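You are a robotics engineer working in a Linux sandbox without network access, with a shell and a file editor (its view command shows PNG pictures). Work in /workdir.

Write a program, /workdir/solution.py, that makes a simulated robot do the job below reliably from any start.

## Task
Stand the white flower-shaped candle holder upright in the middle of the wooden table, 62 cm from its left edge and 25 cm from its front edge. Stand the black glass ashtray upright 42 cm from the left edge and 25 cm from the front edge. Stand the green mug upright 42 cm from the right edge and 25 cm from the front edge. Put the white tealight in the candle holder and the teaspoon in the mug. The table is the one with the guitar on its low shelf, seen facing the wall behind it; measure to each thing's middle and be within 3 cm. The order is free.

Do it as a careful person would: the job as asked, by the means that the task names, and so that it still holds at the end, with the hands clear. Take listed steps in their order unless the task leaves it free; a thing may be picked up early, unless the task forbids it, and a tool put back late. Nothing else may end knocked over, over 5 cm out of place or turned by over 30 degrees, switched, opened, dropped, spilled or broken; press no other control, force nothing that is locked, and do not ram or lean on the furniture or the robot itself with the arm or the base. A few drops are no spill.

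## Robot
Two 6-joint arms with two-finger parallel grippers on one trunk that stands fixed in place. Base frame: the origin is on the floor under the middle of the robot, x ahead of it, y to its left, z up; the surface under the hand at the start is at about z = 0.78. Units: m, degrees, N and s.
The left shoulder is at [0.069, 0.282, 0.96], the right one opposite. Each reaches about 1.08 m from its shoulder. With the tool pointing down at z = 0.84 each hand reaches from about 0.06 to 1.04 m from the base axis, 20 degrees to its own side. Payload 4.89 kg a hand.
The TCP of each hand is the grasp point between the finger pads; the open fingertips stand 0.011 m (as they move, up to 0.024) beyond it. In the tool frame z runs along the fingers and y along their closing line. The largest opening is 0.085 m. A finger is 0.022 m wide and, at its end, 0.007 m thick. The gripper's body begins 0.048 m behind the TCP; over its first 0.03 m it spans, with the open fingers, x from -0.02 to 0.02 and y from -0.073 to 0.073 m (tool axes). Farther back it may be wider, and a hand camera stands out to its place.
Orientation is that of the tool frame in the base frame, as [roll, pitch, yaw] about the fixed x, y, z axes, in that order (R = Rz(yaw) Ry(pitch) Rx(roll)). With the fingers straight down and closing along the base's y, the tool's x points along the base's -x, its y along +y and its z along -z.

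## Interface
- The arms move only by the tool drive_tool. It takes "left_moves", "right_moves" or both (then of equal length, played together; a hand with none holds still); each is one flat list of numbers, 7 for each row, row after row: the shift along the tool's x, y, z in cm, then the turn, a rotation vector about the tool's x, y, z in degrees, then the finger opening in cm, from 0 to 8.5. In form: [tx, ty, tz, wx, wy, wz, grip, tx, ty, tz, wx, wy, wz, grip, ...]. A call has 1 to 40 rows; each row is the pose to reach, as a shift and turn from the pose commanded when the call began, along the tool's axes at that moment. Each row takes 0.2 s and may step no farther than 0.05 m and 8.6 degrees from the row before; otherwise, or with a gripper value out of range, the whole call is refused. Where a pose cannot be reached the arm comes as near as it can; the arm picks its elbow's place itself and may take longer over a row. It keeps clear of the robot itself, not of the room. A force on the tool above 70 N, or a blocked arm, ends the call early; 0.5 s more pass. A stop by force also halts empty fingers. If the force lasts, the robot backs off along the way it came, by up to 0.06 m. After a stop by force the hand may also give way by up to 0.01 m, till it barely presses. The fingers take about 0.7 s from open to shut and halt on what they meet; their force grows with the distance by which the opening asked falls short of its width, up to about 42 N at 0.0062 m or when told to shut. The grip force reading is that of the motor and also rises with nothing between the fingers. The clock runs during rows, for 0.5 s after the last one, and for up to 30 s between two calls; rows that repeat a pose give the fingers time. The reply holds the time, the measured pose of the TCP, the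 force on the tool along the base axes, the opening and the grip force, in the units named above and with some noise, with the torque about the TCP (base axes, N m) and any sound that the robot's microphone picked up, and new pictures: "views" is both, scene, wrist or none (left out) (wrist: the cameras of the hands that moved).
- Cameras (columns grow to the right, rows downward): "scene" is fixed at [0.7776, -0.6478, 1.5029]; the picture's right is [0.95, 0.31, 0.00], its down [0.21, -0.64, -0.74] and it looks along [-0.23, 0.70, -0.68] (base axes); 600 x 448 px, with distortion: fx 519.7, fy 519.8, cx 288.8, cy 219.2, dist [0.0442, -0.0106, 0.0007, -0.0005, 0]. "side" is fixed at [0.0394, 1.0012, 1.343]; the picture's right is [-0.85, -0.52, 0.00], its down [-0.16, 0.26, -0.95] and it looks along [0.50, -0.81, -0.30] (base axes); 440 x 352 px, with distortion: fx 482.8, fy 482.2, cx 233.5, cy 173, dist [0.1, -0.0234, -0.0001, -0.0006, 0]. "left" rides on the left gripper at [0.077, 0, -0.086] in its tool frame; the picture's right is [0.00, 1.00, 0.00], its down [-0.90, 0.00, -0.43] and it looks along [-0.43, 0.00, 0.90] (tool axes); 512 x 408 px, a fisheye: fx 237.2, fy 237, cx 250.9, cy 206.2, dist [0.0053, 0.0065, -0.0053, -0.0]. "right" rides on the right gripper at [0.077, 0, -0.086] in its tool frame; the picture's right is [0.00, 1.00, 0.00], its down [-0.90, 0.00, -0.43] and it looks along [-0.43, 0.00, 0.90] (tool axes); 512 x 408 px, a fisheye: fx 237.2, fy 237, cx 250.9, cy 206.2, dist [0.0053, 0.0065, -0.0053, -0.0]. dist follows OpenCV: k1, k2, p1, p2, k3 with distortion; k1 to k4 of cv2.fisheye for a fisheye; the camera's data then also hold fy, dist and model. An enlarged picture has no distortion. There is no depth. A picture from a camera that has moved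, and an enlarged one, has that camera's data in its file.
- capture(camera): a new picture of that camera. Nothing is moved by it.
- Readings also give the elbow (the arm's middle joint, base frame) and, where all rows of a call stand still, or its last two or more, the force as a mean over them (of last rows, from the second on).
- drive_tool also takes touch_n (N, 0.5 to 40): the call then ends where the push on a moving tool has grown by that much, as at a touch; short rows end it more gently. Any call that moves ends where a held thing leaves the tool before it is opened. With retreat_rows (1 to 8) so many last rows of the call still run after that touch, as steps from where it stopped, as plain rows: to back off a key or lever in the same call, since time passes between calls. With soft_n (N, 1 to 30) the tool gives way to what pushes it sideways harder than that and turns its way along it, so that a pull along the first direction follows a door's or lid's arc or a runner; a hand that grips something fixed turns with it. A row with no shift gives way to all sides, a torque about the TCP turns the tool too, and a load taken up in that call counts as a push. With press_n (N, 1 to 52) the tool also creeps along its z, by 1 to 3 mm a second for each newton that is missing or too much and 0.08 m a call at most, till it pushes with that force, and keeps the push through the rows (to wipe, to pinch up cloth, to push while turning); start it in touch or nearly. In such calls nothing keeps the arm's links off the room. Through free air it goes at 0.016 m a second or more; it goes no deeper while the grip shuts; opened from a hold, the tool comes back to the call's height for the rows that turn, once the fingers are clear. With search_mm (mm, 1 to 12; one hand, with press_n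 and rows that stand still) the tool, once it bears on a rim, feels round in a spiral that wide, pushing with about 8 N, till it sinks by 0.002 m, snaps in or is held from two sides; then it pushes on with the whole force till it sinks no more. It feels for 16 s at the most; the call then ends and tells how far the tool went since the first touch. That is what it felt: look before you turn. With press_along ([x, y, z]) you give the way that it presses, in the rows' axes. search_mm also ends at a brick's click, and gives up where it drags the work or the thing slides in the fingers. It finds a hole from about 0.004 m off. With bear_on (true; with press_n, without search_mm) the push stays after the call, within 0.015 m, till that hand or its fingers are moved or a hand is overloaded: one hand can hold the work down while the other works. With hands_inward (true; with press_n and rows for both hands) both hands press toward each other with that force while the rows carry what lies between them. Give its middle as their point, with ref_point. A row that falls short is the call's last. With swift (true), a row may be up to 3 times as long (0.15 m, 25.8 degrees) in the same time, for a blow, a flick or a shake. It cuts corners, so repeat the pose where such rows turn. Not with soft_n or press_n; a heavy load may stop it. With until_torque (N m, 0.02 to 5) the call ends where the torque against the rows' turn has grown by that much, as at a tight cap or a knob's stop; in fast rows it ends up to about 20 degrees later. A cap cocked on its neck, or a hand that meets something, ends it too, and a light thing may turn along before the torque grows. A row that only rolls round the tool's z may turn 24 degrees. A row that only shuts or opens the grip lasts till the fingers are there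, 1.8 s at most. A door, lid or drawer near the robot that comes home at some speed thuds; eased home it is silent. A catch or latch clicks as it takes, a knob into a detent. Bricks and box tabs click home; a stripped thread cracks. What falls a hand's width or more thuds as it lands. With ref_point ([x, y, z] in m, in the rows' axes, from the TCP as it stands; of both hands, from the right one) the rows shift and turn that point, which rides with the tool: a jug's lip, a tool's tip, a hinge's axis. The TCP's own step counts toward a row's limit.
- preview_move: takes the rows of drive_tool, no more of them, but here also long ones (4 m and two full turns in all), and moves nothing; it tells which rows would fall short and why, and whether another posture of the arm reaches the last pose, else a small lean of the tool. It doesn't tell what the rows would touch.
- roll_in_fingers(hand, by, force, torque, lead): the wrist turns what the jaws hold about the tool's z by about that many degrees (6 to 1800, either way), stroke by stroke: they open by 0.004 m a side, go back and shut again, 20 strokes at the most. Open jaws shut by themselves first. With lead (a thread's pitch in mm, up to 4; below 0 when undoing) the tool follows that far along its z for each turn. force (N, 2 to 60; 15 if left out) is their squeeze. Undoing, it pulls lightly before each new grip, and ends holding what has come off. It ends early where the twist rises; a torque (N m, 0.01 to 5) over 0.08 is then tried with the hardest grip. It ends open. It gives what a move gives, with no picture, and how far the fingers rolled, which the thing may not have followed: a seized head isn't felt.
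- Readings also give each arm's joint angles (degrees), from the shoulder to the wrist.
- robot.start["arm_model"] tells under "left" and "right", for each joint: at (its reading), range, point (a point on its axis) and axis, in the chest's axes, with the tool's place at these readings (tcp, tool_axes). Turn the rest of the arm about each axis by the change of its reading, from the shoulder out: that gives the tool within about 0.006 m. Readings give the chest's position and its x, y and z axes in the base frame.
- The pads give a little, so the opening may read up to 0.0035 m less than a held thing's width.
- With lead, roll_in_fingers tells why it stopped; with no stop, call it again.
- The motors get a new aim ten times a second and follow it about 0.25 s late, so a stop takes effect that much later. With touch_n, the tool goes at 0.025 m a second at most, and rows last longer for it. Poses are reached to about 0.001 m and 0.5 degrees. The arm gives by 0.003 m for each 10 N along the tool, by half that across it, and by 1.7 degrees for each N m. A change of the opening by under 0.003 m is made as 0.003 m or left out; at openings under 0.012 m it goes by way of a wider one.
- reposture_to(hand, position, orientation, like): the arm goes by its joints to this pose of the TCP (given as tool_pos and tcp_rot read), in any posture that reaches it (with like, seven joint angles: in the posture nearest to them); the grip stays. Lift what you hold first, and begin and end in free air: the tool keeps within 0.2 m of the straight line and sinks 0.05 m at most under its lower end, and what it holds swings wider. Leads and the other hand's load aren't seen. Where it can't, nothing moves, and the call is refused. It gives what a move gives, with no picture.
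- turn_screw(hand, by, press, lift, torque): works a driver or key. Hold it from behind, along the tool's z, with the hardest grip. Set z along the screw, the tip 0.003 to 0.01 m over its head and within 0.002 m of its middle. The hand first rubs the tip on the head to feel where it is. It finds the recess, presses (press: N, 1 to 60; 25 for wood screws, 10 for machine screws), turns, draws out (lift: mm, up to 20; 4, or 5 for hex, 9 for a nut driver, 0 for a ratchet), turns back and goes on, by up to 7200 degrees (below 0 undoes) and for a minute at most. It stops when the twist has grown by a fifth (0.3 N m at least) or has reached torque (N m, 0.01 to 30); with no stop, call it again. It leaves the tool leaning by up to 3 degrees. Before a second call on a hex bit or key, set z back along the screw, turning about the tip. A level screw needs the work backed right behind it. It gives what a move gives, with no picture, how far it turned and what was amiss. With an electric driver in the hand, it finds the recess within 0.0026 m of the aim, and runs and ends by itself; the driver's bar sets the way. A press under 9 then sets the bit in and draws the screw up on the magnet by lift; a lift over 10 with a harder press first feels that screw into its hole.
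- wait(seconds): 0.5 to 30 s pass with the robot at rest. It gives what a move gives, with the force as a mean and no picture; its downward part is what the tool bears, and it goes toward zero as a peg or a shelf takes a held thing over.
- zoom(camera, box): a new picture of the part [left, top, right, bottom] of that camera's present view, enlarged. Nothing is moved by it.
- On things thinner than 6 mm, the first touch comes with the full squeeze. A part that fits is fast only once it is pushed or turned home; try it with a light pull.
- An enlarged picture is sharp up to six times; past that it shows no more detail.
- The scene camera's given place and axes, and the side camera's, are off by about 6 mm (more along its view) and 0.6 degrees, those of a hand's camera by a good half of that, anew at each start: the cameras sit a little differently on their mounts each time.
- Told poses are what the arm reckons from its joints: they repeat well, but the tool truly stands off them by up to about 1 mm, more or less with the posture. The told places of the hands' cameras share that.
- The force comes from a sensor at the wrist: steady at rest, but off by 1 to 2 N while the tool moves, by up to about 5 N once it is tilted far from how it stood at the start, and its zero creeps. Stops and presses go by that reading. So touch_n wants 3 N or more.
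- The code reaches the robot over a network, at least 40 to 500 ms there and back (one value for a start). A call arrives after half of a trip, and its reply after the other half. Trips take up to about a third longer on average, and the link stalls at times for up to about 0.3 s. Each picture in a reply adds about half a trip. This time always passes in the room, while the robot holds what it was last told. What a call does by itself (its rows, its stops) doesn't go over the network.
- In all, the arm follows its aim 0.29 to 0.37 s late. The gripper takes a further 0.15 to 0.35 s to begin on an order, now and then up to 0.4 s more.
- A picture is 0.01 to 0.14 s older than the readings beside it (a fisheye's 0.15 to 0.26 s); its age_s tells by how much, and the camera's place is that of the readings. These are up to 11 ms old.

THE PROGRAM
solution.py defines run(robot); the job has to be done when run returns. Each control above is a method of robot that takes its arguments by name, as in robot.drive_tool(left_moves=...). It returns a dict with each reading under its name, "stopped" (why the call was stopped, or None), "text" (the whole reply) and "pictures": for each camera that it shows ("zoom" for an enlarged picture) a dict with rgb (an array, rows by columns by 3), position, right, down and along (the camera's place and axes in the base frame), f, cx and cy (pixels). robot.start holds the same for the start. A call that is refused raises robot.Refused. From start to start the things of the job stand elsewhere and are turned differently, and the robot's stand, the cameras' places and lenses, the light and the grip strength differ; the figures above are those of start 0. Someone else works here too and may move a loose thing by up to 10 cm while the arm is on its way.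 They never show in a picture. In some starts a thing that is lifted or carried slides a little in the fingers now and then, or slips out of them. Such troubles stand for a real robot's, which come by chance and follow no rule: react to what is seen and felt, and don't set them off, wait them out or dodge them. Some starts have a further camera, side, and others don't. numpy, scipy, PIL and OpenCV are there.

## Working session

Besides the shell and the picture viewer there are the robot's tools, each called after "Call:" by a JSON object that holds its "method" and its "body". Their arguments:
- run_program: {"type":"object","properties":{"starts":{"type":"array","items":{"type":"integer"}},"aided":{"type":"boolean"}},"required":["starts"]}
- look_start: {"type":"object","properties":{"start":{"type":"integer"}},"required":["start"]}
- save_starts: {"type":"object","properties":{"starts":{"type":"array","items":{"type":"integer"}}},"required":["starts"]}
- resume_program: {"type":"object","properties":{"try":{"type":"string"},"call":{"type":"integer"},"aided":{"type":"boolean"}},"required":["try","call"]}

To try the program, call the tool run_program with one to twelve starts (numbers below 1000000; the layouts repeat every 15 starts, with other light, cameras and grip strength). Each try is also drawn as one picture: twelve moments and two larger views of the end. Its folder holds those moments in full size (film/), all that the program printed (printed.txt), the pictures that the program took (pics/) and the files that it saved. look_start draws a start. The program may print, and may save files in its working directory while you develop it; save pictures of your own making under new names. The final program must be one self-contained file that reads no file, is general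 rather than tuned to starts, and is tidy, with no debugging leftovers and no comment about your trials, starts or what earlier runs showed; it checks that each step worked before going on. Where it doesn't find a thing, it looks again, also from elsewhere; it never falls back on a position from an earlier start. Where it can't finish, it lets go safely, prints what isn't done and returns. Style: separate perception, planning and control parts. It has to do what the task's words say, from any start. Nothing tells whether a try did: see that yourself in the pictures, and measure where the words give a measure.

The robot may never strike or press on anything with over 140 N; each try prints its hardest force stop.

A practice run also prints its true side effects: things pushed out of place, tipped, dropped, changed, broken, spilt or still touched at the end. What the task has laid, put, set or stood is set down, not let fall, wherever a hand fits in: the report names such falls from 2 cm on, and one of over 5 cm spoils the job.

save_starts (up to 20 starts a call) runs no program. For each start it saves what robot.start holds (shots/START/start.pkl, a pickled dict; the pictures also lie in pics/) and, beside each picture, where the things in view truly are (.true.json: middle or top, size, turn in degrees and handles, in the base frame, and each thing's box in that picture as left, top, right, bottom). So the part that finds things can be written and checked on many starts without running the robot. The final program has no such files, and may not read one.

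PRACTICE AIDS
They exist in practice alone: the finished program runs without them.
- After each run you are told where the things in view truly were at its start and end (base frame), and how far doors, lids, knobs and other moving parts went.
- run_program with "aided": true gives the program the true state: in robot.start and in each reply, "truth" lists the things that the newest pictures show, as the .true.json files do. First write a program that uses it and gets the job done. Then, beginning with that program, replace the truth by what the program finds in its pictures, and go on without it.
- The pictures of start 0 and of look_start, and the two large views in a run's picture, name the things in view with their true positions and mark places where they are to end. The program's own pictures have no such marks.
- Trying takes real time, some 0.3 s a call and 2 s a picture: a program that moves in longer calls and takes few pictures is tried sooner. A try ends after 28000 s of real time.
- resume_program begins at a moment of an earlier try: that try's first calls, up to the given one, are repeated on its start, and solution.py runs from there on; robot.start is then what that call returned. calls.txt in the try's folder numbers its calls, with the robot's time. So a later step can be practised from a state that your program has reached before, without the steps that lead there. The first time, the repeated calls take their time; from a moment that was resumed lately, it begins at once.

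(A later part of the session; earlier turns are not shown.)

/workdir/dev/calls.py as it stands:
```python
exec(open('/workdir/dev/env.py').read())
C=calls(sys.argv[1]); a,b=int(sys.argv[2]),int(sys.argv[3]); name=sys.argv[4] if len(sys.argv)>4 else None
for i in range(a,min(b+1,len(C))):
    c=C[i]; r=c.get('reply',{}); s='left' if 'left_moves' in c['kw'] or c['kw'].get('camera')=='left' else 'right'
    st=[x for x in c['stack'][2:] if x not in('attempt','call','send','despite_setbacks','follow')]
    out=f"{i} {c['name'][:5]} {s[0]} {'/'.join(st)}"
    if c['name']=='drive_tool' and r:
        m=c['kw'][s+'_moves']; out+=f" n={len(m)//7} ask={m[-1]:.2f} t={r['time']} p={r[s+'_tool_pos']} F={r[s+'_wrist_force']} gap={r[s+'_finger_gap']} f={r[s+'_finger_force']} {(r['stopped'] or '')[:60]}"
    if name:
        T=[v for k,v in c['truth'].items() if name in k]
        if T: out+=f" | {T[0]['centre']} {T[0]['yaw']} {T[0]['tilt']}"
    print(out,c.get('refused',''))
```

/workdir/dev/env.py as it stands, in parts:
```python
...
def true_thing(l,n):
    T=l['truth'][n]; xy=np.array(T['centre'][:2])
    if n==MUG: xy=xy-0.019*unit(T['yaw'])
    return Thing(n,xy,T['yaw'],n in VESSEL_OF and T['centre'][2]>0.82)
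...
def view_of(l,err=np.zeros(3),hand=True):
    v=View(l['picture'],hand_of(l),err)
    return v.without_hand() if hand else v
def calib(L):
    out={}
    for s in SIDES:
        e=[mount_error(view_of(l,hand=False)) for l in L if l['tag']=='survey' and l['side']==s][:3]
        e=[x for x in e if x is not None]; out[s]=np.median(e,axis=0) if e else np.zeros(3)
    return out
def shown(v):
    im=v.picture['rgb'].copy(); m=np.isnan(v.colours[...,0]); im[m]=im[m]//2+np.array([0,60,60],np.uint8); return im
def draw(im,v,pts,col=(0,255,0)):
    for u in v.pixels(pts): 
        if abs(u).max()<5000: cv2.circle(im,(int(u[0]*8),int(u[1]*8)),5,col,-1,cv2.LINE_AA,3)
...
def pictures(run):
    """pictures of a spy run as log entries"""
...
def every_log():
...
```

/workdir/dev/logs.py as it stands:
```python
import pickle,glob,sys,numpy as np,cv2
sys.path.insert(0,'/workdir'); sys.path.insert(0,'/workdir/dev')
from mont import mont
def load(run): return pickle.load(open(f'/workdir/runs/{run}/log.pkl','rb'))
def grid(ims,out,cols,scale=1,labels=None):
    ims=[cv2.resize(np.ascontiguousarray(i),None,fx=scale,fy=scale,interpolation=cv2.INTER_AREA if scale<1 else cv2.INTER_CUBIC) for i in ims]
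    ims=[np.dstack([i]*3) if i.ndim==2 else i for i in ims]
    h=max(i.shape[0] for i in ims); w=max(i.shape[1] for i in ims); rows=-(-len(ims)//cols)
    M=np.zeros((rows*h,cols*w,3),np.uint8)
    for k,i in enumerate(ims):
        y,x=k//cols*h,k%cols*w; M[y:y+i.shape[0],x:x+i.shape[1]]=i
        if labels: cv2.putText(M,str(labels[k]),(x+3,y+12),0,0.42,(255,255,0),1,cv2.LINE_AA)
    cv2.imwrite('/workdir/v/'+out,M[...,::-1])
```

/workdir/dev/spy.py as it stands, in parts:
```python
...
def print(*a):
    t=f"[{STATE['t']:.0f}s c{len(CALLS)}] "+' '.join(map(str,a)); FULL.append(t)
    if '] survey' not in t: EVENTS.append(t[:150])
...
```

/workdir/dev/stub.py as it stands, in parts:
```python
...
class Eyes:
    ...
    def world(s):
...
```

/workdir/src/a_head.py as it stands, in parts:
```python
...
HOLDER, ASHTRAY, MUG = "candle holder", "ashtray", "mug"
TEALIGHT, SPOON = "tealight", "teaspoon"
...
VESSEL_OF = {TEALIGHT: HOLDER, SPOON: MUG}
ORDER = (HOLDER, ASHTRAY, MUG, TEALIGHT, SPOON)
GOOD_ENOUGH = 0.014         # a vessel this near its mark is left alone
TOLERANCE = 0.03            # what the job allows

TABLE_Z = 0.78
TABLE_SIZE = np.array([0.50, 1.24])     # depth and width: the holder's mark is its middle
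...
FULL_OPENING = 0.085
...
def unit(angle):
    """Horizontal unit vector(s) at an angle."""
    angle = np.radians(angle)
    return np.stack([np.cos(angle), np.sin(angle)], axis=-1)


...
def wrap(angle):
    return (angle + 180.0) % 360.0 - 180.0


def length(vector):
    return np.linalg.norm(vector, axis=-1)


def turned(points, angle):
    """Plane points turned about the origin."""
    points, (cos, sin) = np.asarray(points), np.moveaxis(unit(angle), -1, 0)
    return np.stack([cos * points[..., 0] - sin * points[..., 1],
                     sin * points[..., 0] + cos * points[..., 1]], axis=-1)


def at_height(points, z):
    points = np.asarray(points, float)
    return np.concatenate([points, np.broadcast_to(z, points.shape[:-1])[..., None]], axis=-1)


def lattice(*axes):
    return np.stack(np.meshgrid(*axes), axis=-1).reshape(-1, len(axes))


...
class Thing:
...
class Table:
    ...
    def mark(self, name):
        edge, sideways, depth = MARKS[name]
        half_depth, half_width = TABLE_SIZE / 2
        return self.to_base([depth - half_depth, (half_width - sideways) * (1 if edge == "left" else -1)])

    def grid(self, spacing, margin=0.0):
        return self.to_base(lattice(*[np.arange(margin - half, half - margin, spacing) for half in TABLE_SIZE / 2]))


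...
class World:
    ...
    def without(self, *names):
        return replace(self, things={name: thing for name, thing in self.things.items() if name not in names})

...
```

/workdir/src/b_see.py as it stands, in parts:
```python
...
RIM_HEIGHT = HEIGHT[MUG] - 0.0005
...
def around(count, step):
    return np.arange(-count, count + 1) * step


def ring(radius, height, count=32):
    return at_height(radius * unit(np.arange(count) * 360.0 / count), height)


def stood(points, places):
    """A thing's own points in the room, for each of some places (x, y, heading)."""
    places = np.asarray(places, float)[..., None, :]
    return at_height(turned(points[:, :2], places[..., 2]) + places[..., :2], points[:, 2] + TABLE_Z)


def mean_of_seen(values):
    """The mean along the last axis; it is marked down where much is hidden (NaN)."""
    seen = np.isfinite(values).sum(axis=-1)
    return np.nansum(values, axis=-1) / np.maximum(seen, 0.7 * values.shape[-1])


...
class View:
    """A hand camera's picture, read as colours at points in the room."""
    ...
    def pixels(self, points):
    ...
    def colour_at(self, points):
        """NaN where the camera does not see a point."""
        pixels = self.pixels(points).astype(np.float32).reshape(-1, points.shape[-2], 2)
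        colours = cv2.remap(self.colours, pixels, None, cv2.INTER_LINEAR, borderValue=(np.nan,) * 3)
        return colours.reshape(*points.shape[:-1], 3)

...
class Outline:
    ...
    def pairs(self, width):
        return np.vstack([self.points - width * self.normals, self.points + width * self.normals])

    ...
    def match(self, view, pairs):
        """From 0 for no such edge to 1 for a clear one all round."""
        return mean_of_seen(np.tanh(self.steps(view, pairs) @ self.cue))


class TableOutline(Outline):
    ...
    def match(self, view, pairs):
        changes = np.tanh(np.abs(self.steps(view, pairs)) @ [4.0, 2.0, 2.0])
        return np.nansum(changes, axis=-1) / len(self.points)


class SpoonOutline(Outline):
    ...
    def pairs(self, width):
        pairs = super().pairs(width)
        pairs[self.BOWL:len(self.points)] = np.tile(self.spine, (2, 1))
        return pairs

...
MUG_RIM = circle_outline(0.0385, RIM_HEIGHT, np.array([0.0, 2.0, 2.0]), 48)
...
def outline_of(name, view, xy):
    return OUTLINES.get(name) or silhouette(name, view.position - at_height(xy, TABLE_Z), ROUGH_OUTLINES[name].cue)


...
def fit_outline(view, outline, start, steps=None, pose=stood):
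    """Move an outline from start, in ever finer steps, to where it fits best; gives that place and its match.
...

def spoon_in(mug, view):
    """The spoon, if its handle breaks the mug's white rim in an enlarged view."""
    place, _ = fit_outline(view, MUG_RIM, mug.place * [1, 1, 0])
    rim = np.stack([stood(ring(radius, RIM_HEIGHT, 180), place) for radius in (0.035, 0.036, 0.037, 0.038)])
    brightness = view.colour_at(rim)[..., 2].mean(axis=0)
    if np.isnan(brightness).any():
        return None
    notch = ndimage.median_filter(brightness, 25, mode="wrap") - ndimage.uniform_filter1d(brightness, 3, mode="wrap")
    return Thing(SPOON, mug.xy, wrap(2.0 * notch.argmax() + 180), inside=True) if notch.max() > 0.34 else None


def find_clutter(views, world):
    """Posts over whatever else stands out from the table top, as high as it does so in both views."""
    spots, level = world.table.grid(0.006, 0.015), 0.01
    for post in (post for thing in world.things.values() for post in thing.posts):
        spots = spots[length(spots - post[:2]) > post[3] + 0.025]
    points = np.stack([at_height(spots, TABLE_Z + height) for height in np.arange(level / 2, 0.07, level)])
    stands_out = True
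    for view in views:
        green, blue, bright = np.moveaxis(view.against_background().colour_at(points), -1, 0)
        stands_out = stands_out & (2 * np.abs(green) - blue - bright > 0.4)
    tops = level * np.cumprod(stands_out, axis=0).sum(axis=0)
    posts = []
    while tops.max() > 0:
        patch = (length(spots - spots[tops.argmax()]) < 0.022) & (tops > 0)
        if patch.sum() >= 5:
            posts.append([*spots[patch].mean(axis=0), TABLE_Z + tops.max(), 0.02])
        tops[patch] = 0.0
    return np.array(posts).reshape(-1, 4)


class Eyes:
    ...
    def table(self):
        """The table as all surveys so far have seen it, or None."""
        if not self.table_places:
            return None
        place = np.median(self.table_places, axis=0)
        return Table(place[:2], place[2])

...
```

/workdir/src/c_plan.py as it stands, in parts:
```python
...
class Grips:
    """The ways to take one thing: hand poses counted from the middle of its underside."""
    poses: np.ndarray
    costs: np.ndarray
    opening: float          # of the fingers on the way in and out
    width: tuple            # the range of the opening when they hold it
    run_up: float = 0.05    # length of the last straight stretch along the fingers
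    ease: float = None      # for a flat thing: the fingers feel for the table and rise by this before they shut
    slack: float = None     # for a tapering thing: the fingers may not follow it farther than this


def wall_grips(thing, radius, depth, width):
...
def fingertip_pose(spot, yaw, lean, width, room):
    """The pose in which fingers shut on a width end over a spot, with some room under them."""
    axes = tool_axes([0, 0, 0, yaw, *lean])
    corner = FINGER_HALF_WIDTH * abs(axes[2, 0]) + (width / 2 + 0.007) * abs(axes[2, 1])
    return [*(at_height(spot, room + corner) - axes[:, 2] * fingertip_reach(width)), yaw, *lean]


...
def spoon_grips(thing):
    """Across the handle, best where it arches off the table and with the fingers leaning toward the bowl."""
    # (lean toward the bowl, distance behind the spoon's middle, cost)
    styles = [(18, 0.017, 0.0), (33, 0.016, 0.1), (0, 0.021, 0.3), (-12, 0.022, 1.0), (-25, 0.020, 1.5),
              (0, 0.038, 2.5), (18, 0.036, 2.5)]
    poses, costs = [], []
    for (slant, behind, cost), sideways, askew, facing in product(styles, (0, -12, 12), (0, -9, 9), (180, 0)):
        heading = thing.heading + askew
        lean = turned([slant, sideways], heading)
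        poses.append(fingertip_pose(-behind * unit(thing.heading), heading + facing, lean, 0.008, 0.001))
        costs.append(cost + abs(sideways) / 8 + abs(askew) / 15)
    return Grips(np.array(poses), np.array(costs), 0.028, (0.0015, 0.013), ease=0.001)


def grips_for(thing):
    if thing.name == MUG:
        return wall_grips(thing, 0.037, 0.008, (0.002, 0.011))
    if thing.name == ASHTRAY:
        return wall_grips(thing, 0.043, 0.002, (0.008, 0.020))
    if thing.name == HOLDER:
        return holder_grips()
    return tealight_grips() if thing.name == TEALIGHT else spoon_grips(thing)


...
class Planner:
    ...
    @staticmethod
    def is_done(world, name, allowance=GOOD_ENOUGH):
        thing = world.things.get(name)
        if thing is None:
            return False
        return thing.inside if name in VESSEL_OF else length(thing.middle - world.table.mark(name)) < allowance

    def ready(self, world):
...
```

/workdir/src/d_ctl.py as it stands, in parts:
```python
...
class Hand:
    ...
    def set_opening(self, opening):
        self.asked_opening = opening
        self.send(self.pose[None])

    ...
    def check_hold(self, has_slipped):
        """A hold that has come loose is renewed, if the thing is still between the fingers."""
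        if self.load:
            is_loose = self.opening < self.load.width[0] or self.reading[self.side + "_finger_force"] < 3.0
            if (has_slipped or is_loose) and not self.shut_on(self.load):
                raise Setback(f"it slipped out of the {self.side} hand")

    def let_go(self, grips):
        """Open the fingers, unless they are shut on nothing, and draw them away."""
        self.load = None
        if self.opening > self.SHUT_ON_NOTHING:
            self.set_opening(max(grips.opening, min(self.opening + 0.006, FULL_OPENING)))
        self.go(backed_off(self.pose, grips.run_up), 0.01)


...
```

```bash
cd /workdir && python3 dev/calls.py 013_start25 42 49 spoon | cut -c1-230;  python3 dev/calls.py 013_start25 60 66 spoon | cut -c1-230; python3 dev/calls.py 013_start22 30 38 holder | cut -c1-230;  python3 dev/calls.py 013_start23 12 20 holder | cut -c1-230; python3 - <<'E'
exec(open('/workdir/dev/env.py').read())
ims=[];lab=[]
for r in ['013_start25','013_start24','013_start29']:
    for l in pictures(r):
        if l['tag']=='runup' and l['name']==SPOON:
            T=true_thing(l,SPOON); p=l['pose']; print(r,l['i'],'lean in spoon frame',np.round(turned(p[4:],-T.heading)),'askew',round(wrap(p[3]-T.heading)))
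            ims.append(l['picture']['rgb']); lab.append(f"{r} {l['i']}")
grid(ims,'dip.png',3,1,lab)
ims=[];lab=[]
for r in ['013_start22','013_start26','013_start30']:
    L=pictures(r); C=calib(L)
    for l in L:
        if l['tag']=='zoom' and true_thing(l,SPOON).inside:
            v=view_of(l,C[l['side']]); T=true_thing(l,MUG); u=v.pixels(at_height(T.xy,0.875))
            if length(u-256)<80:
                ims.append(l['picture']['rgb']); s=spoon_in(T,v); lab.append(f"{r} {l['i']} {s and round(s.heading)}")
grid(ims,'in.png',4,0.75,lab)
E
```

```text
42 captu r work/take/take/is_still_there/close_view/picture | [0.791, -0.139, 0.787] 173.0 0 
43 drive r work/take/take/feel n=9 ask=2.80 t=85.0 p=[0.83, -0.1382, 0.8114] F=[0.2, -0.6, -0.5] gap=0.0281 f=0.1  | [0.791, -0.139, 0.787] 173.0 0 
44 drive r work/take/take/feel n=10 ask=2.80 t=86.6 p=[0.8301, -0.1385, 0.8071] F=[0.3, -0.5, 0.1] gap=0.0281 f=0.1 stopped in row 5 (right hand): the force on the tool changed | [0.791, -0.139, 0.787] 173.0 0 
45 drive r work/take/take/feel n=8 ask=2.80 t=87.9 p=[0.8301, -0.1383, 0.8071] F=[-0.1, -0.9, 0.3] gap=0.0281 f=0.0 stopped in row 3 (right hand): the force on the tool changed | [0.791, -0.139, 0.787] 173.0 0 
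46 drive r work/take/take/go n=2 ask=2.80 t=89.1 p=[0.8301, -0.1381, 0.8085] F=[0.1, -0.6, -0.6] gap=0.0281 f=0.2  | [0.791, -0.139, 0.787] 173.0 0 
47 drive r work/take/take/grasp/grasp/shut_on/set_opening n=1 ask=0.00 t=90.8 p=[0.8301, -0.138, 0.8092] F=[0.2, 0.3, 2.3] gap=0.0 f=16.3  | [0.79, -0.14, 0.787] 172.0 4 
48 drive r work/let_go/go n=6 ask=0.00 t=92.0 p=[0.8304, -0.1327, 0.8328] F=[0.1, -0.4, -0.6] gap=0.0 f=20.2 stopped in row 3 (right hand): the held thing left the tool; | [0.79, -0.14, 0.787] 172.0 5 
49 drive r work/let_go/go n=4 ask=0.00 t=93.6 p=[0.8308, -0.1275, 0.858] F=[0.3, -0.6, -1.1] gap=0.0 f=19.5  | [0.79, -0.14, 0.787] 172.0 5 
60 captu r work/take/take/is_still_there/close_view/picture | [0.79, -0.14, 0.787] 172.0 5 
61 drive r work/take/take/feel n=9 ask=2.80 t=115.9 p=[0.8299, -0.1407, 0.8124] F=[0.2, -0.9, -0.7] gap=0.0284 f=0.1  | [0.79, -0.14, 0.787] 172.0 5 
62 drive r work/take/take/feel n=11 ask=2.80 t=117.7 p=[0.8299, -0.1409, 0.8072] F=[-0.4, -0.2, 0.7] gap=0.0284 f=0.0 stopped in row 6 (right hand): the force on the tool changed | [0.79, -0.14, 0.787] 172.0 5 
63 drive r work/take/take/feel n=8 ask=2.80 t=118.9 p=[0.8297, -0.1411, 0.8072] F=[0.0, -0.3, 0.5] gap=0.0284 f=0.6 stopped in row 3 (right hand): the force on the tool changed | [0.79, -0.14, 0.787] 172.0 5 
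64 drive r work/take/take/go n=2 ask=2.80 t=120.2 p=[0.8295, -0.1408, 0.8083] F=[0.0, -0.7, -0.6] gap=0.0284 f=0.1  | [0.79, -0.14, 0.787] 172.0 5 
65 drive r work/take/take/grasp/grasp/shut_on/set_opening n=1 ask=0.00 t=121.8 p=[0.8296, -0.1407, 0.8094] F=[0.5, 0.0, 1.7] gap=0.0 f=21.6  | [0.79, -0.143, 0.787] 170.0 2 
66 drive r work/let_go/go n=6 ask=0.00 t=123.9 p=[0.8306, -0.1303, 0.857] F=[-0.1, -0.6, -0.9] gap=0.0 f=20.7  | [0.79, -0.143, 0.787] 170.0 0 
30 drive l work/take/take/feel n=15 ask=8.50 t=71.8 p=[0.8113, 0.3075, 0.8068] F=[-0.2, -0.2, -1.7] gap=0.0851 f=0.0  | [0.814, 0.311, 0.805] -17.0 0 
31 drive l work/take/take/grasp/grasp/shut_on/set_opening n=1 ask=0.00 t=74.1 p=[0.8111, 0.3076, 0.8069] F=[0.1, -0.2, -1.8] gap=0.0773 f=21.8  | [0.814, 0.311, 0.805] -18.0 1 
32 drive l work/carry/go n=4 ask=7.43 t=76.6 p=[0.811, 0.3077, 0.8269] F=[0.1, 0.0, -3.4] gap=0.078 f=17.4  | [0.811, 0.306, 0.819] -18.0 20 
33 drive l work/carry n=36 ask=7.43 t=84.9 p=[0.732, -0.0988, 0.8246] F=[0.4, 0.1, -2.9] gap=0.078 f=16.9  | [0.731, -0.1, 0.817] -48.0 20 
34 drive l work/set_down/go n=2 ask=7.43 t=86.3 p=[0.733, -0.0993, 0.8243] F=[0.1, 0.2, -2.9] gap=0.078 f=16.8  | [0.732, -0.1, 0.817] -48.0 20 
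35 drive l work/set_down/lower_to/feel n=17 ask=7.43 t=88.5 p=[0.7332, -0.0994, 0.8185] F=[-0.4, -0.5, -1.6] gap=0.078 f=16.8 stopped in row 6 (left hand): the force on the tool changed  | [0.732, -0.1, 0.811] -48.0 20 
36 drive l work/set_down/lower_to/feel n=14 ask=7.43 t=89.9 p=[0.733, -0.0996, 0.8182] F=[-0.1, -0.1, -1.4] gap=0.0775 f=16.5 stopped in row 3 (left hand): the force on the tool changed  | [0.732, -0.1, 0.811] -47.0 19 
37 drive l work/let_go/set_opening n=1 ask=8.50 t=91.6 p=[0.7331, -0.0994, 0.8183] F=[-0.1, -0.2, -1.8] gap=0.0851 f=0.0  | [0.729, -0.102, 0.808] -48.0 10 
38 drive l work/let_go/go n=9 ask=8.50 t=94.4 p=[0.6782, -0.131, 0.859] F=[-0.2, -0.3, -1.8] gap=0.0851 f=0.0  | [0.722, -0.104, 0.805] -42.0 0 
12 drive l work/take/take/grasp/grasp/shut_on/set_opening n=1 ask=0.00 t=28.4 p=[0.6903, 0.326, 0.8071] F=[-1.9, -0.3, 2.4] gap=0.0751 f=26.9  | [0.691, 0.322, 0.805] -125.0 0 
13 drive l work/carry/go n=4 ask=7.21 t=30.6 p=[0.6899, 0.3258, 0.827] F=[-1.8, -0.5, 0.4] gap=0.0751 f=14.8  | [0.691, 0.322, 0.825] -126.0 1 
14 drive l work/carry n=31 ask=7.21 t=35.7 p=[0.7986, 0.0865, 0.8256] F=[-2.0, -0.5, 1.2] gap=0.072 f=8.0 stopped in row 23 (left hand): the held thing left the tool; | [0.798, 0.08, 0.825] -135.0 4 
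15 drive l work/carry/check_hold/shut_on/set_opening n=1 ask=0.00 t=37.0 p=[0.7984, 0.0862, 0.8254] F=[-1.8, -0.6, 2.2] gap=0.072 f=26.1  | [0.798, 0.08, 0.825] -135.0 4 
16 drive l work/carry n=8 ask=6.90 t=39.4 p=[0.8354, 0.0073, 0.8267] F=[-2.0, -0.1, 1.8] gap=0.072 f=16.2  | [0.835, 0.001, 0.826] -139.0 3 
17 drive l work/set_down/go n=2 ask=6.90 t=40.5 p=[0.8355, 0.0073, 0.8264] F=[-2.3, -0.2, 2.0] gap=0.072 f=16.8  | [0.835, 0.001, 0.826] -139.0 3 
18 drive l work/set_down/lower_to/feel n=18 ask=6.90 t=43.9 p=[0.8357, 0.0084, 0.8054] F=[-1.9, -0.4, 2.1] gap=0.0716 f=15.2 stopped in row 14 (left hand): the force on the tool changed | [0.835, 0.001, 0.806] -139.0 0 
19 drive l work/let_go/set_opening n=1 ask=8.50 t=45.4 p=[0.835, 0.0083, 0.8063] F=[-2.1, -0.1, 1.9] gap=0.0852 f=0.0  | [0.835, 0.003, 0.805] -141.0 0 
20 drive l work/let_go/go n=9 ask=8.50 t=47.9 p=[0.836, 0.0707, 0.8467] F=[-1.9, -0.6, 1.5] gap=0.0852 f=0.0  | [0.835, 0.003, 0.805] -141.0 0 
013_start25 42 lean in spoon frame [-0. 12.] askew -179
013_start25 60 lean in spoon frame [ 0. 12.] askew 180
013_start25 140 lean in spoon frame [-25.  -4.] askew -171
013_start25 162 lean in spoon frame [18.  0.] askew -179
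013_start24 28 lean in spoon frame [-0. 12.] askew -179
013_start29 30 lean in spoon frame [ 0. -0.] askew -179
```

View /workdir/v/dip.png

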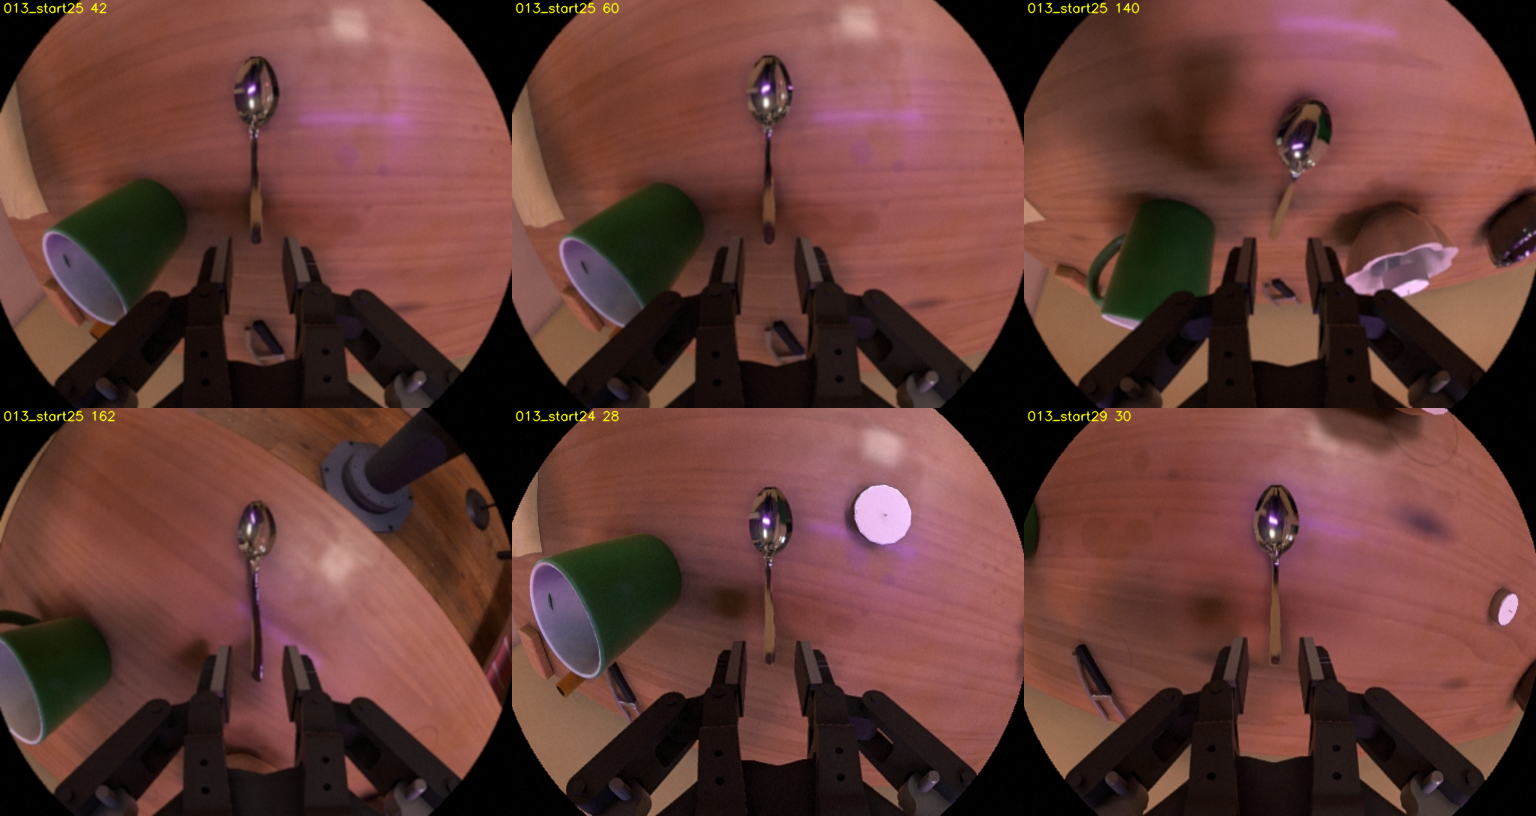

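View /workdir/v/in.png

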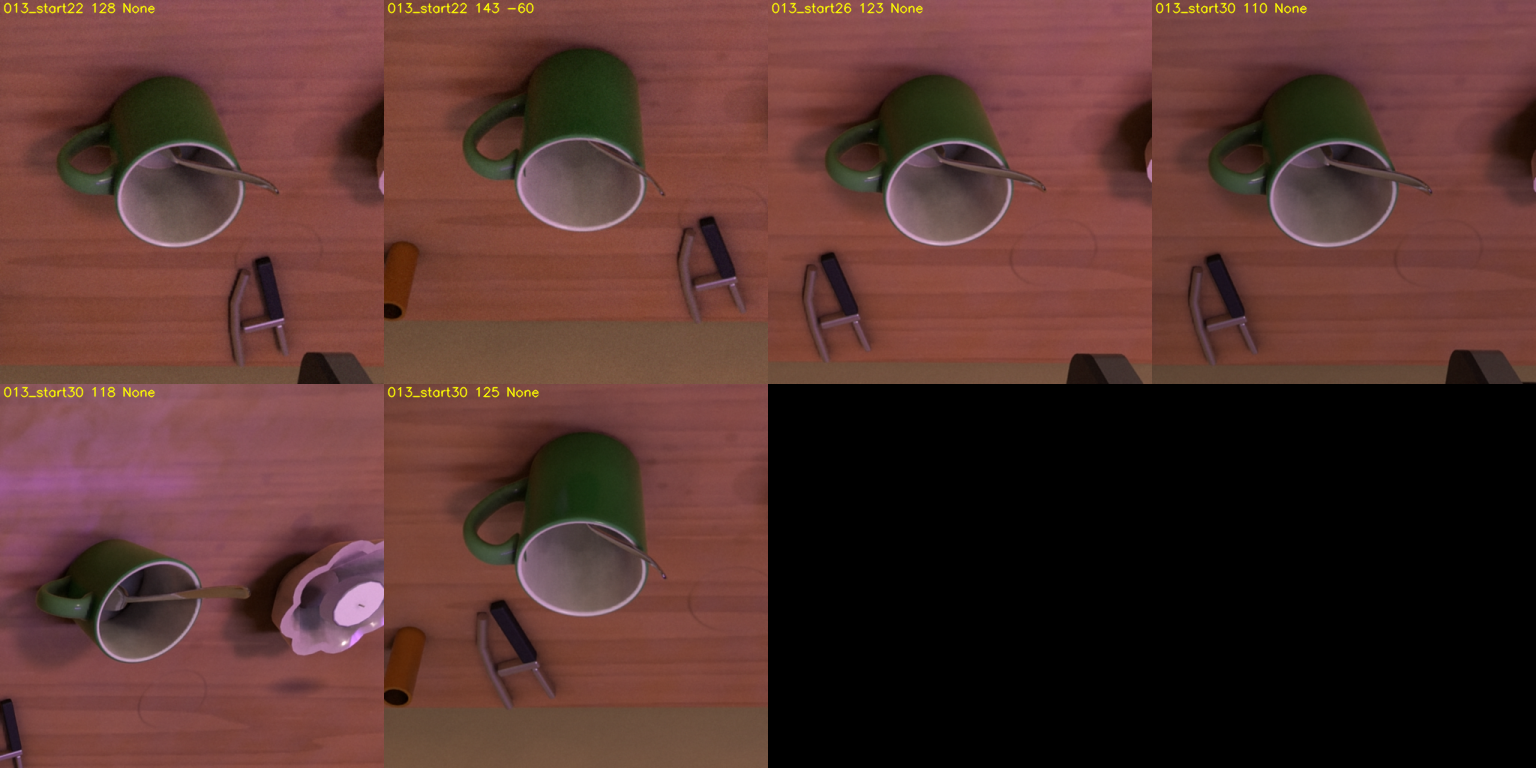

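```bash
cd /workdir && cat > dev/tin.py <<'E'
exec(open('/workdir/dev/env.py').read())
D=[]
for r,L in every_log():
    C=calib(L)
    for l in L:
        if l['tag'] not in('zoom','survey_zoom'): continue
        T=true_thing(l,MUG); v=view_of(l,C[l['side']]); u=v.pixels(at_height(T.xy,0.875))
        if length(u-np.array(v.colours.shape[1::-1])/2)<150:
            S=l['truth'][SPOON]; D.append((r,l.get('i'),v,T,S['centre'][2]>0.82,S['yaw']))
pickle.dump([(r,i,v.__dict__,T.__dict__,a,y) for r,i,v,T,a,y in D],open('/tmp/in.pkl','wb'))
print(len(D),sum(d[4] for d in D))
E
python3 dev/tin.py; cat > dev/tin2.py <<'E'
exec(open('/workdir/dev/env.py').read())
D=pickle.load(open('/tmp/in.pkl','rb')); R={True:[],False:[]}
for r,i,vd,Td,inside,yaw in D:
    v=View.__new__(View); v.__dict__=vd; T=Thing(**Td)
    place,m=fit_outline(v,MUG_RIM,[*T.xy,0])
    rim = np.stack([stood(ring(radius, RIM_HEIGHT, 180), place) for radius in (0.036, 0.037, 0.038)])
    c=v.colour_at(rim).mean(0)
    if np.isnan(c).any(): continue
    d=ndimage.uniform_filter1d(c,3,axis=0,mode='wrap')-ndimage.median_filter(c,(25,1),mode='wrap')
    a=(-d[:,2]).max(); b=(-d[:,2]-2*d[:,1]).max(); b2=(np.abs(d)@[3,2,1]).max()
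    # line
    P=lattice(np.arange(0,360,2.0),[56,62,68],[-15,0,15]); s=np.linspace(-0.04,0.035,16)
    dirs=at_height(unit(P[:,0]+P[:,2])*np.cos(np.radians(P[:,1]))[:,None],np.sin(np.radians(P[:,1])))
    pts=at_height(place[:2]+0.035*unit(P[:,0]),TABLE_Z+RIM_HEIGHT)[:,None]+s[:,None]*dirs[:,None]
    n=np.cross(dirs[:,None],pts-v.position); n/=length(n)[...,None]
    c0,c1,c2=[v.colour_at(pts+k*0.006*n) for k in(0,1,-1)]
    con=np.maximum(np.minimum(c0-c1,c0-c2),0)+np.maximum(np.minimum(c1-c0,c2-c0),0)
    sc=mean_of_seen(np.tanh(con@[4,3,2])); k=sc.argmax()
    R[inside].append((a,b,b2,sc.max()))
    if inside and (sc.max()<0.5 or abs(wrap(P[k,0]+180-yaw))>25) or not inside and sc.max()>0.3: print(r,i,inside,np.round([a,b,b2,sc.max()],2),P[k],yaw)
print('in',np.round(np.percentile(R[True],[0,5,50],axis=0),2)); print('empty',len(R[False]),np.round(np.percentile(R[False],[50,95,100],axis=0),2))
E
python3 dev/tin2.py
```

```text
77 45
007_start0 None False [0.03 0.03 0.04 0.58] [166.  68.  15.] -7.0
007_start0 None False [0.03 0.04 0.09 0.7 ] [164.  56.  15.] -7.0
008_start1 None False [0.04 0.04 0.06 0.51] [182.  68.   0.] 5.0
008_start1 None False [0.06 0.07 0.13 0.6 ] [142.  68. -15.] 5.0
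008_start1 None False [0.02 0.05 0.1  0.69] [162.  56.  15.] 5.0
008_start1 None True [1.23 1.69 2.08 0.93] [190.  56.   0.] 170.0
008_start2 None False [0.04 0.05 0.17 0.58] [256.  68. -15.] 160.0
008_start2 None False [0.05 0.09 0.13 0.68] [160.  56.  15.] 160.0
008_start3 None False [0.02 0.03 0.07 0.83] [268.  62.  15.] 141.0
008_start3 None False [0.08 0.11 0.18 0.68] [202.  62.  15.] 141.0
008_start4 None False [0.04 0.04 0.08 0.38] [222.  68.  15.] -92.0
008_start4 None False [0.03 0.04 0.08 0.68] [164.  62. -15.] -92.0
009_start10 None False [0.06 0.08 0.13 0.48] [90. 56.  0.] 173.0
009_start10 None False [0.02 0.03 0.1  0.72] [194.  56. -15.] 173.0
009_start11 None False [0.03 0.05 0.18 0.87] [260.  68.   0.] -5.0
009_start11 None False [0.02 0.04 0.18 0.89] [258.  68.   0.] -5.0
009_start11 None False [0.03 0.03 0.09 0.72] [166.  62. -15.] -5.0
009_start12 None False [0.02 0.03 0.06 0.42] [212.  68.  15.] -91.0
009_start12 None False [0.02 0.03 0.1  0.75] [198.  62.  15.] -91.0
009_start12 None True [1.25 1.68 2.07 0.95] [196.  62.  15.] -170.0
009_start13 None False [0.03 0.04 0.06 0.71] [226.  62.   0.] -111.0
009_start13 None False [0.07 0.08 0.16 0.71] [200.  62.  15.] -111.0
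009_start13 None True [0.79 1.31 1.51 0.89] [194.  56.   0.] -170.0
009_start14 None False [0.05 0.03 0.16 0.56] [268.  56. -15.] -171.0
009_start14 None False [0.07 0.1  0.15 0.64] [194.  56. -15.] -171.0
009_start14 None True [0.66 1.2  1.48 0.83] [206.  56.   0.] -171.0
009_start5 None False [0.03 0.03 0.13 0.38] [238.  56.  15.] 174.0
009_start5 None False [0.06 0.06 0.13 0.68] [162.  56.  15.] 174.0
009_start6 None False [0.03 0.03 0.05 0.51] [174.  68.  15.] -86.0
009_start6 None False [0.06 0.09 0.14 0.68] [202.  62.  15.] -86.0
009_start7 None False [0.06 0.07 0.1  0.54] [190.  68.  15.] -11.0
009_start7 None False [0.03 0.05 0.1  0.72] [160.  56.  15.] -11.0
009_start7 None True [1.25 1.75 2.04 0.93] [204.  62.   0.] -175.0
009_start8 None False [0.02 0.02 0.04 0.55] [174.  68.  15.] -91.0
009_start8 None False [0.03 0.04 0.09 0.71] [194.  56. -15.] -91.0
009_start9 None False [0.03 0.04 0.08 0.87] [272.  62.   0.] -172.0
009_start9 None False [0.03 0.05 0.1  0.69] [194.  56. -15.] -172.0
012_start20 86 True [0.84 1.28 1.63 0.84] [186.  56.  15.] 146.0
012_start20 87 True [0.81 1.21 1.53 0.81] [186.  56.  15.] 146.0
012_start20 108 True [0.77 1.16 1.47 0.8 ] [186.  56.  15.] 146.0
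012_start20 130 True [0.8  1.22 1.52 0.8 ] [186.  56.  15.] 146.0
012_start20 156 True [0.76 1.16 1.46 0.84] [186.  56.  15.] 146.0
012_start20 180 True [0.78 1.18 1.51 0.78] [188.  62.   0.] 146.0
012_start21 139 True [0.54 0.81 1.03 0.92] [188.  56.  15.] -151.0
012_start21 141 True [0.48 0.71 0.87 0.89] [188.  56.  15.] -151.0
013_start22 128 True [0.46 0.96 1.2  0.89] [192.  62.   0.] -61.0
013_start22 135 True [0.43 1.54 2.03 0.85] [226.  62.  15.] -61.0
013_start22 143 True [0.53 0.75 1.08 0.89] [162.  56.   0.] -61.0
013_start23 153 True [0.54 1.62 2.22 0.83] [196.  62.   0.] -92.0
013_start24 50 True [1.19 1.59 1.83 0.87] [184.  62.  15.] 156.0
013_start24 71 True [1.23 1.65 1.89 0.88] [184.  62.  15.] 156.0
013_start24 86 True [1.2  1.62 1.86 0.91] [186.  56.  15.] 156.0
013_start24 106 True [1.18 1.58 1.78 0.89] [186.  56.  15.] 156.0
013_start24 130 True [1.18 1.57 1.78 0.89] [188.  56.  15.] 156.0
013_start25 184 True [0.46 1.21 1.79 0.75] [166.  62. -15.] -126.0
013_start26 123 True [0.44 0.98 1.26 0.91] [196.  56.   0.] -62.0
013_start28 112 True [0.52 1.33 1.9  0.78] [218.  56.   0.] -136.0
013_start28 113 True [0.46 1.24 1.79 0.79] [212.  56. -15.] -136.0
013_start29 96 True [1.12 1.67 2.01 0.87] [194.  56.   0.] 164.0
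013_start30 110 True [0.35 0.83 0.99 0.92] [192.  62.   0.] -60.0
013_start30 125 True [0.34 0.65 0.82 0.87] [160.  56.   0.] -60.0
in [[0.34 0.65 0.82 0.75]
 [0.43 0.76 1.   0.77]
 [0.78 1.31 1.77 0.86]]
empty 32 [[0.03 0.04 0.1  0.68]
 [0.07 0.09 0.18 0.87]
 [0.08 0.11 0.18 0.89]]
```

```bash
cd /workdir && python3 dev/calls.py 013_start26 25 32 ashtray | cut -c1-230; python3 - <<'E'
exec(open('/workdir/dev/env.py').read())
L=pictures('013_start26'); C=calib(L); ims=[]
prev=[l for l in L if l['i']==26][0]; l=[l for l in L if l['i']==28][0]
T=true_thing(prev,ASHTRAY); v=view_of(l,C[l['side']]).without([true_thing(l,o) for o in ORDER if o!=ASHTRAY])
o=outline_of(ASHTRAY,v,T.xy); tr=[*T.xy,0]+lattice(around(4,0.002),around(4,0.002),[0.0]); m=o.match(v,stood(o.pairs(0.0025),tr)); print(m.max())
im=shown(v); draw(im,v,stood(o.points,tr[m.argmax()])); grid([prev['picture']['rgb'],im],'dip.png',2,1.3)
E
```

```text
25 drive l work/approach/travel n=11 ask=3.60 t=50.6 p=[0.6805, 0.3986, 0.9206] F=[-0.2, -0.3, 0.4] gap=0.0365 f=0.0  | [0.683, 0.357, 0.802] -124.0 0 
26 captu l work/approach/look_again/close_look/close_view/picture | [0.683, 0.357, 0.802] -124.0 0 
27 drive l work/take/take/go n=4 ask=3.60 t=52.3 p=[0.6847, 0.4016, 0.8731] F=[0.1, -0.4, 0.7] gap=0.0365 f=0.1  | [0.74, 0.347, 0.802] -129.0 0 
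28 captu l work/take/take/is_still_there/close_view/picture | [0.745, 0.346, 0.802] -130.0 0 
29 drive l work/take/take/feel n=11 ask=3.60 t=55.3 p=[0.6834, 0.4011, 0.823] F=[0.0, -0.4, 0.4] gap=0.0365 f=0.1  | [0.748, 0.345, 0.802] -130.0 0 
30 drive l work/take/take/grasp/grasp/shut_on/set_opening n=1 ask=0.00 t=56.8 p=[0.6834, 0.4012, 0.8231] F=[0.0, -0.5, 0.4] gap=0.0 f=35.3  | [0.748, 0.345, 0.802] -130.0 0 
31 drive l work/let_go/go n=6 ask=0.00 t=58.7 p=[0.6839, 0.4009, 0.8733] F=[0.1, -0.2, -0.3] gap=0.0 f=35.0  | [0.748, 0.345, 0.802] -130.0 0 
32 drive l work/survey/survey/travel n=13 ask=8.50 t=62.0 p=[0.5775, 0.1685, 1.179] F=[-0.2, 0.2, 0.1] gap=0.0852 f=0.0  | [0.748, 0.345, 0.802] -130.0 0 
0.5871541896747385
```

View /workdir/v/dip.png

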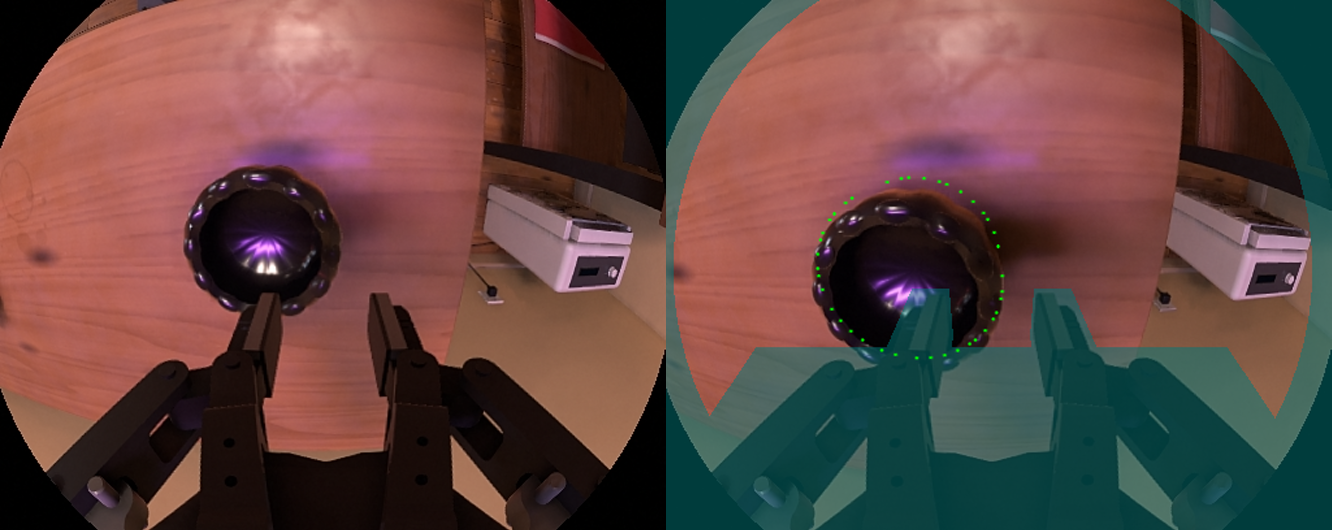

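```bash
cd /workdir && python3 - <<'E'
s=open('src/b_see.py').read()
old=s[s.index("def spoon_in"):s.index("def find_clutter")]
new='''def spoon_in(mug, view):
    """The spoon, if its handle breaks the mug's white rim in an enlarged view."""
    place, _ = fit_outline(view, MUG_RIM, [*mug.xy, 0.0])
    rim = view.colour_at(np.stack([stood(ring(radius, RIM_HEIGHT, 180), place) for radius in (0.036, 0.037, 0.038)]))
    if np.isnan(rim).any():
        return None
    rim = ndimage.uniform_filter1d(rim.mean(axis=0), 3, axis=0, mode="wrap")
    notch = np.abs(rim - ndimage.median_filter(rim, (25, 1), mode="wrap")) @ [3.0, 2.0, 1.0]
    return Thing(SPOON, mug.xy, wrap(2.0 * notch.argmax() + 180), inside=True) if notch.max() > 0.45 else None


'''
s=s.replace(old,new)
open('src/b_see.py','w').write(s)

s=open('src/a_head.py').read()
s=s.replace('''GOOD_ENOUGH = 0.014         # a vessel this near its mark is left alone
TOLERANCE = 0.03            # what the job allows
''','''TOLERANCE = 0.03
GOOD_ENOUGH = {HOLDER: 0.016, ASHTRAY: 0.016, MUG: 0.012}     # a vessel seen this near its mark is left alone
''')
open('src/a_head.py','w').write(s)

s=open('src/c_plan.py').read()
s=s.replace('''    def is_done(world, name, allowance=GOOD_ENOUGH):
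        thing = world.things.get(name)
        if thing is None:
            return False
        return thing.inside if name in VESSEL_OF else length(thing.middle - world.table.mark(name)) < allowance
''','''    def is_done(world, name, allowance=None):
        thing = world.things.get(name)
        if thing is None or name in VESSEL_OF:
            return bool(thing and thing.inside)
        return length(thing.middle - world.table.mark(name)) < (allowance or GOOD_ENOUGH[name])
''')
s=s.replace('''    slack: float = None     # for a tapering thing: the fingers may not follow it farther than this
''','''    slack: float = None     # for a tapering thing: the fingers may not follow it farther than this
    is_thin: bool = False   # if it turns flat between the fingers, they read as shut on nothing
''')
old=s[s.index("    # (lean toward the bowl, distance"):s.index("def grips_for")]
new='''    # (lean toward the bowl, distance behind the spoon's middle, cost)
    on_arch = [(18, 0.017, 0.0), (33, 0.016, 0.1), (0, 0.021, 0.3), (-12, 0.022, 1.0), (-25, 0.020, 1.5)]
    near_end = [(0, 0.036, 2.5), (18, 0.034, 2.5)]
    styles = [*product(on_arch, (0, -12, 12)), *product(near_end, [0])]
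    poses, costs = [], []
    for ((slant, behind, cost), sideways), askew, facing in product(styles, (0, -9, 9), (180, 0)):
        heading = thing.heading + askew
        lean = turned([slant, sideways], heading)
        poses.append(fingertip_pose(-behind * unit(thing.heading), heading + facing, lean, 0.008, 0.001))
        costs.append(cost + abs(sideways) / 8 + abs(askew) / 15)
    return Grips(np.array(poses), np.array(costs), 0.028, (0.0015, 0.013), ease=0.001, is_thin=True)


'''
s=s.replace(old,new)
open('src/c_plan.py','w').write(s)

s=open('src/d_ctl.py').read()
s=s.replace('''            is_loose = self.opening < self.load.width[0] or self.reading[self.side + "_finger_force"] < 3.0
            if (has_slipped or is_loose) and not''','''            is_empty = self.opening < self.load.width[0] and not self.load.is_thin
            is_loose = self.reading[self.side + "_finger_force"] < 3.0
            if (has_slipped or is_empty or is_loose) and not''')
s=s.replace('''        """Open the fingers, unless they are shut on nothing, and draw them away."""
        self.load = None
        if self.opening > self.SHUT_ON_NOTHING:
            self.set_opening(max(grips.opening, min(self.opening + 0.006, FULL_OPENING)))
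''','''        """Open the fingers, only a little if they seem empty, and draw them away."""
        self.load = None
        self.set_opening(grips.opening if self.opening > self.SHUT_ON_NOTHING else 0.013)
''')
open('src/d_ctl.py','w').write(s)
E
cat dev/tplan.py
```

```text
import pickle,json,glob,sys,time
exec(open('/workdir/dev/env.py').read())
NAMES={'tealight holder':HOLDER,'glass ashtray':ASHTRAY,'mug':MUG,'unlit tealight':TEALIGHT,'teaspoon':SPOON}
def world_of(i):
    T={}
    for f in glob.glob(f'/workdir/shots/{i}/pics/*.true.json'):
        for t in json.load(open(f))['things']: T[t['name']]=t
    c=T['guitar table']['top']; w=World(Table(np.array(c[:2]),0.0))
    for k,n in NAMES.items():
        xy=np.array(T[k]['centre'][:2]); 
        if n==MUG: xy=xy-0.019*unit(T[k]['yaw'])
        w.things[n]=Thing(n,xy,T[k]['yaw'])
    w.clutter=np.array([[c[0]+0.14,c[1]-0.25,0.80,0.02],[c[0]+0.18,c[1]-0.25,0.79,0.02],[c[0]+0.16,c[1]-0.33,0.85,0.02]])
    return w
def simulate(P,w):
    out=[]
    for k in range(10):
        t=time.time(); m=P.next_move(w)
        if m is None: break
        path=m.path; park='*' if m.goal.spot is not None and (m.thing.name not in MARKS or length(m.goal.spot-w.table.mark(m.thing.name))>1e-6) else ''
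        out.append(f"{park}{m.thing.name[:3]}:{m.arm.side[0]} c{m.cost:.1f} y{m.grip[3]:.0f} l{length(m.grip[4:]):.0f} t{m.turn:.0f} h{(path[:,2].max()-m.pick_pose[2])*100:.0f} {time.time()-t:.0f}s")
        w=m.outcome(w)
    return all(P.is_done(w,n) for n in ORDER),out
def planner(i):
    s=pickle.load(open(f'/workdir/shots/{i}/start.pkl','rb')); return Planner({k:Arm(k,s) for k in SIDES})
if __name__=='__main__':
  for i in range(15):
    ok,out=simulate(planner(i),world_of(i)); print(i,ok,' | '.join(out))
```

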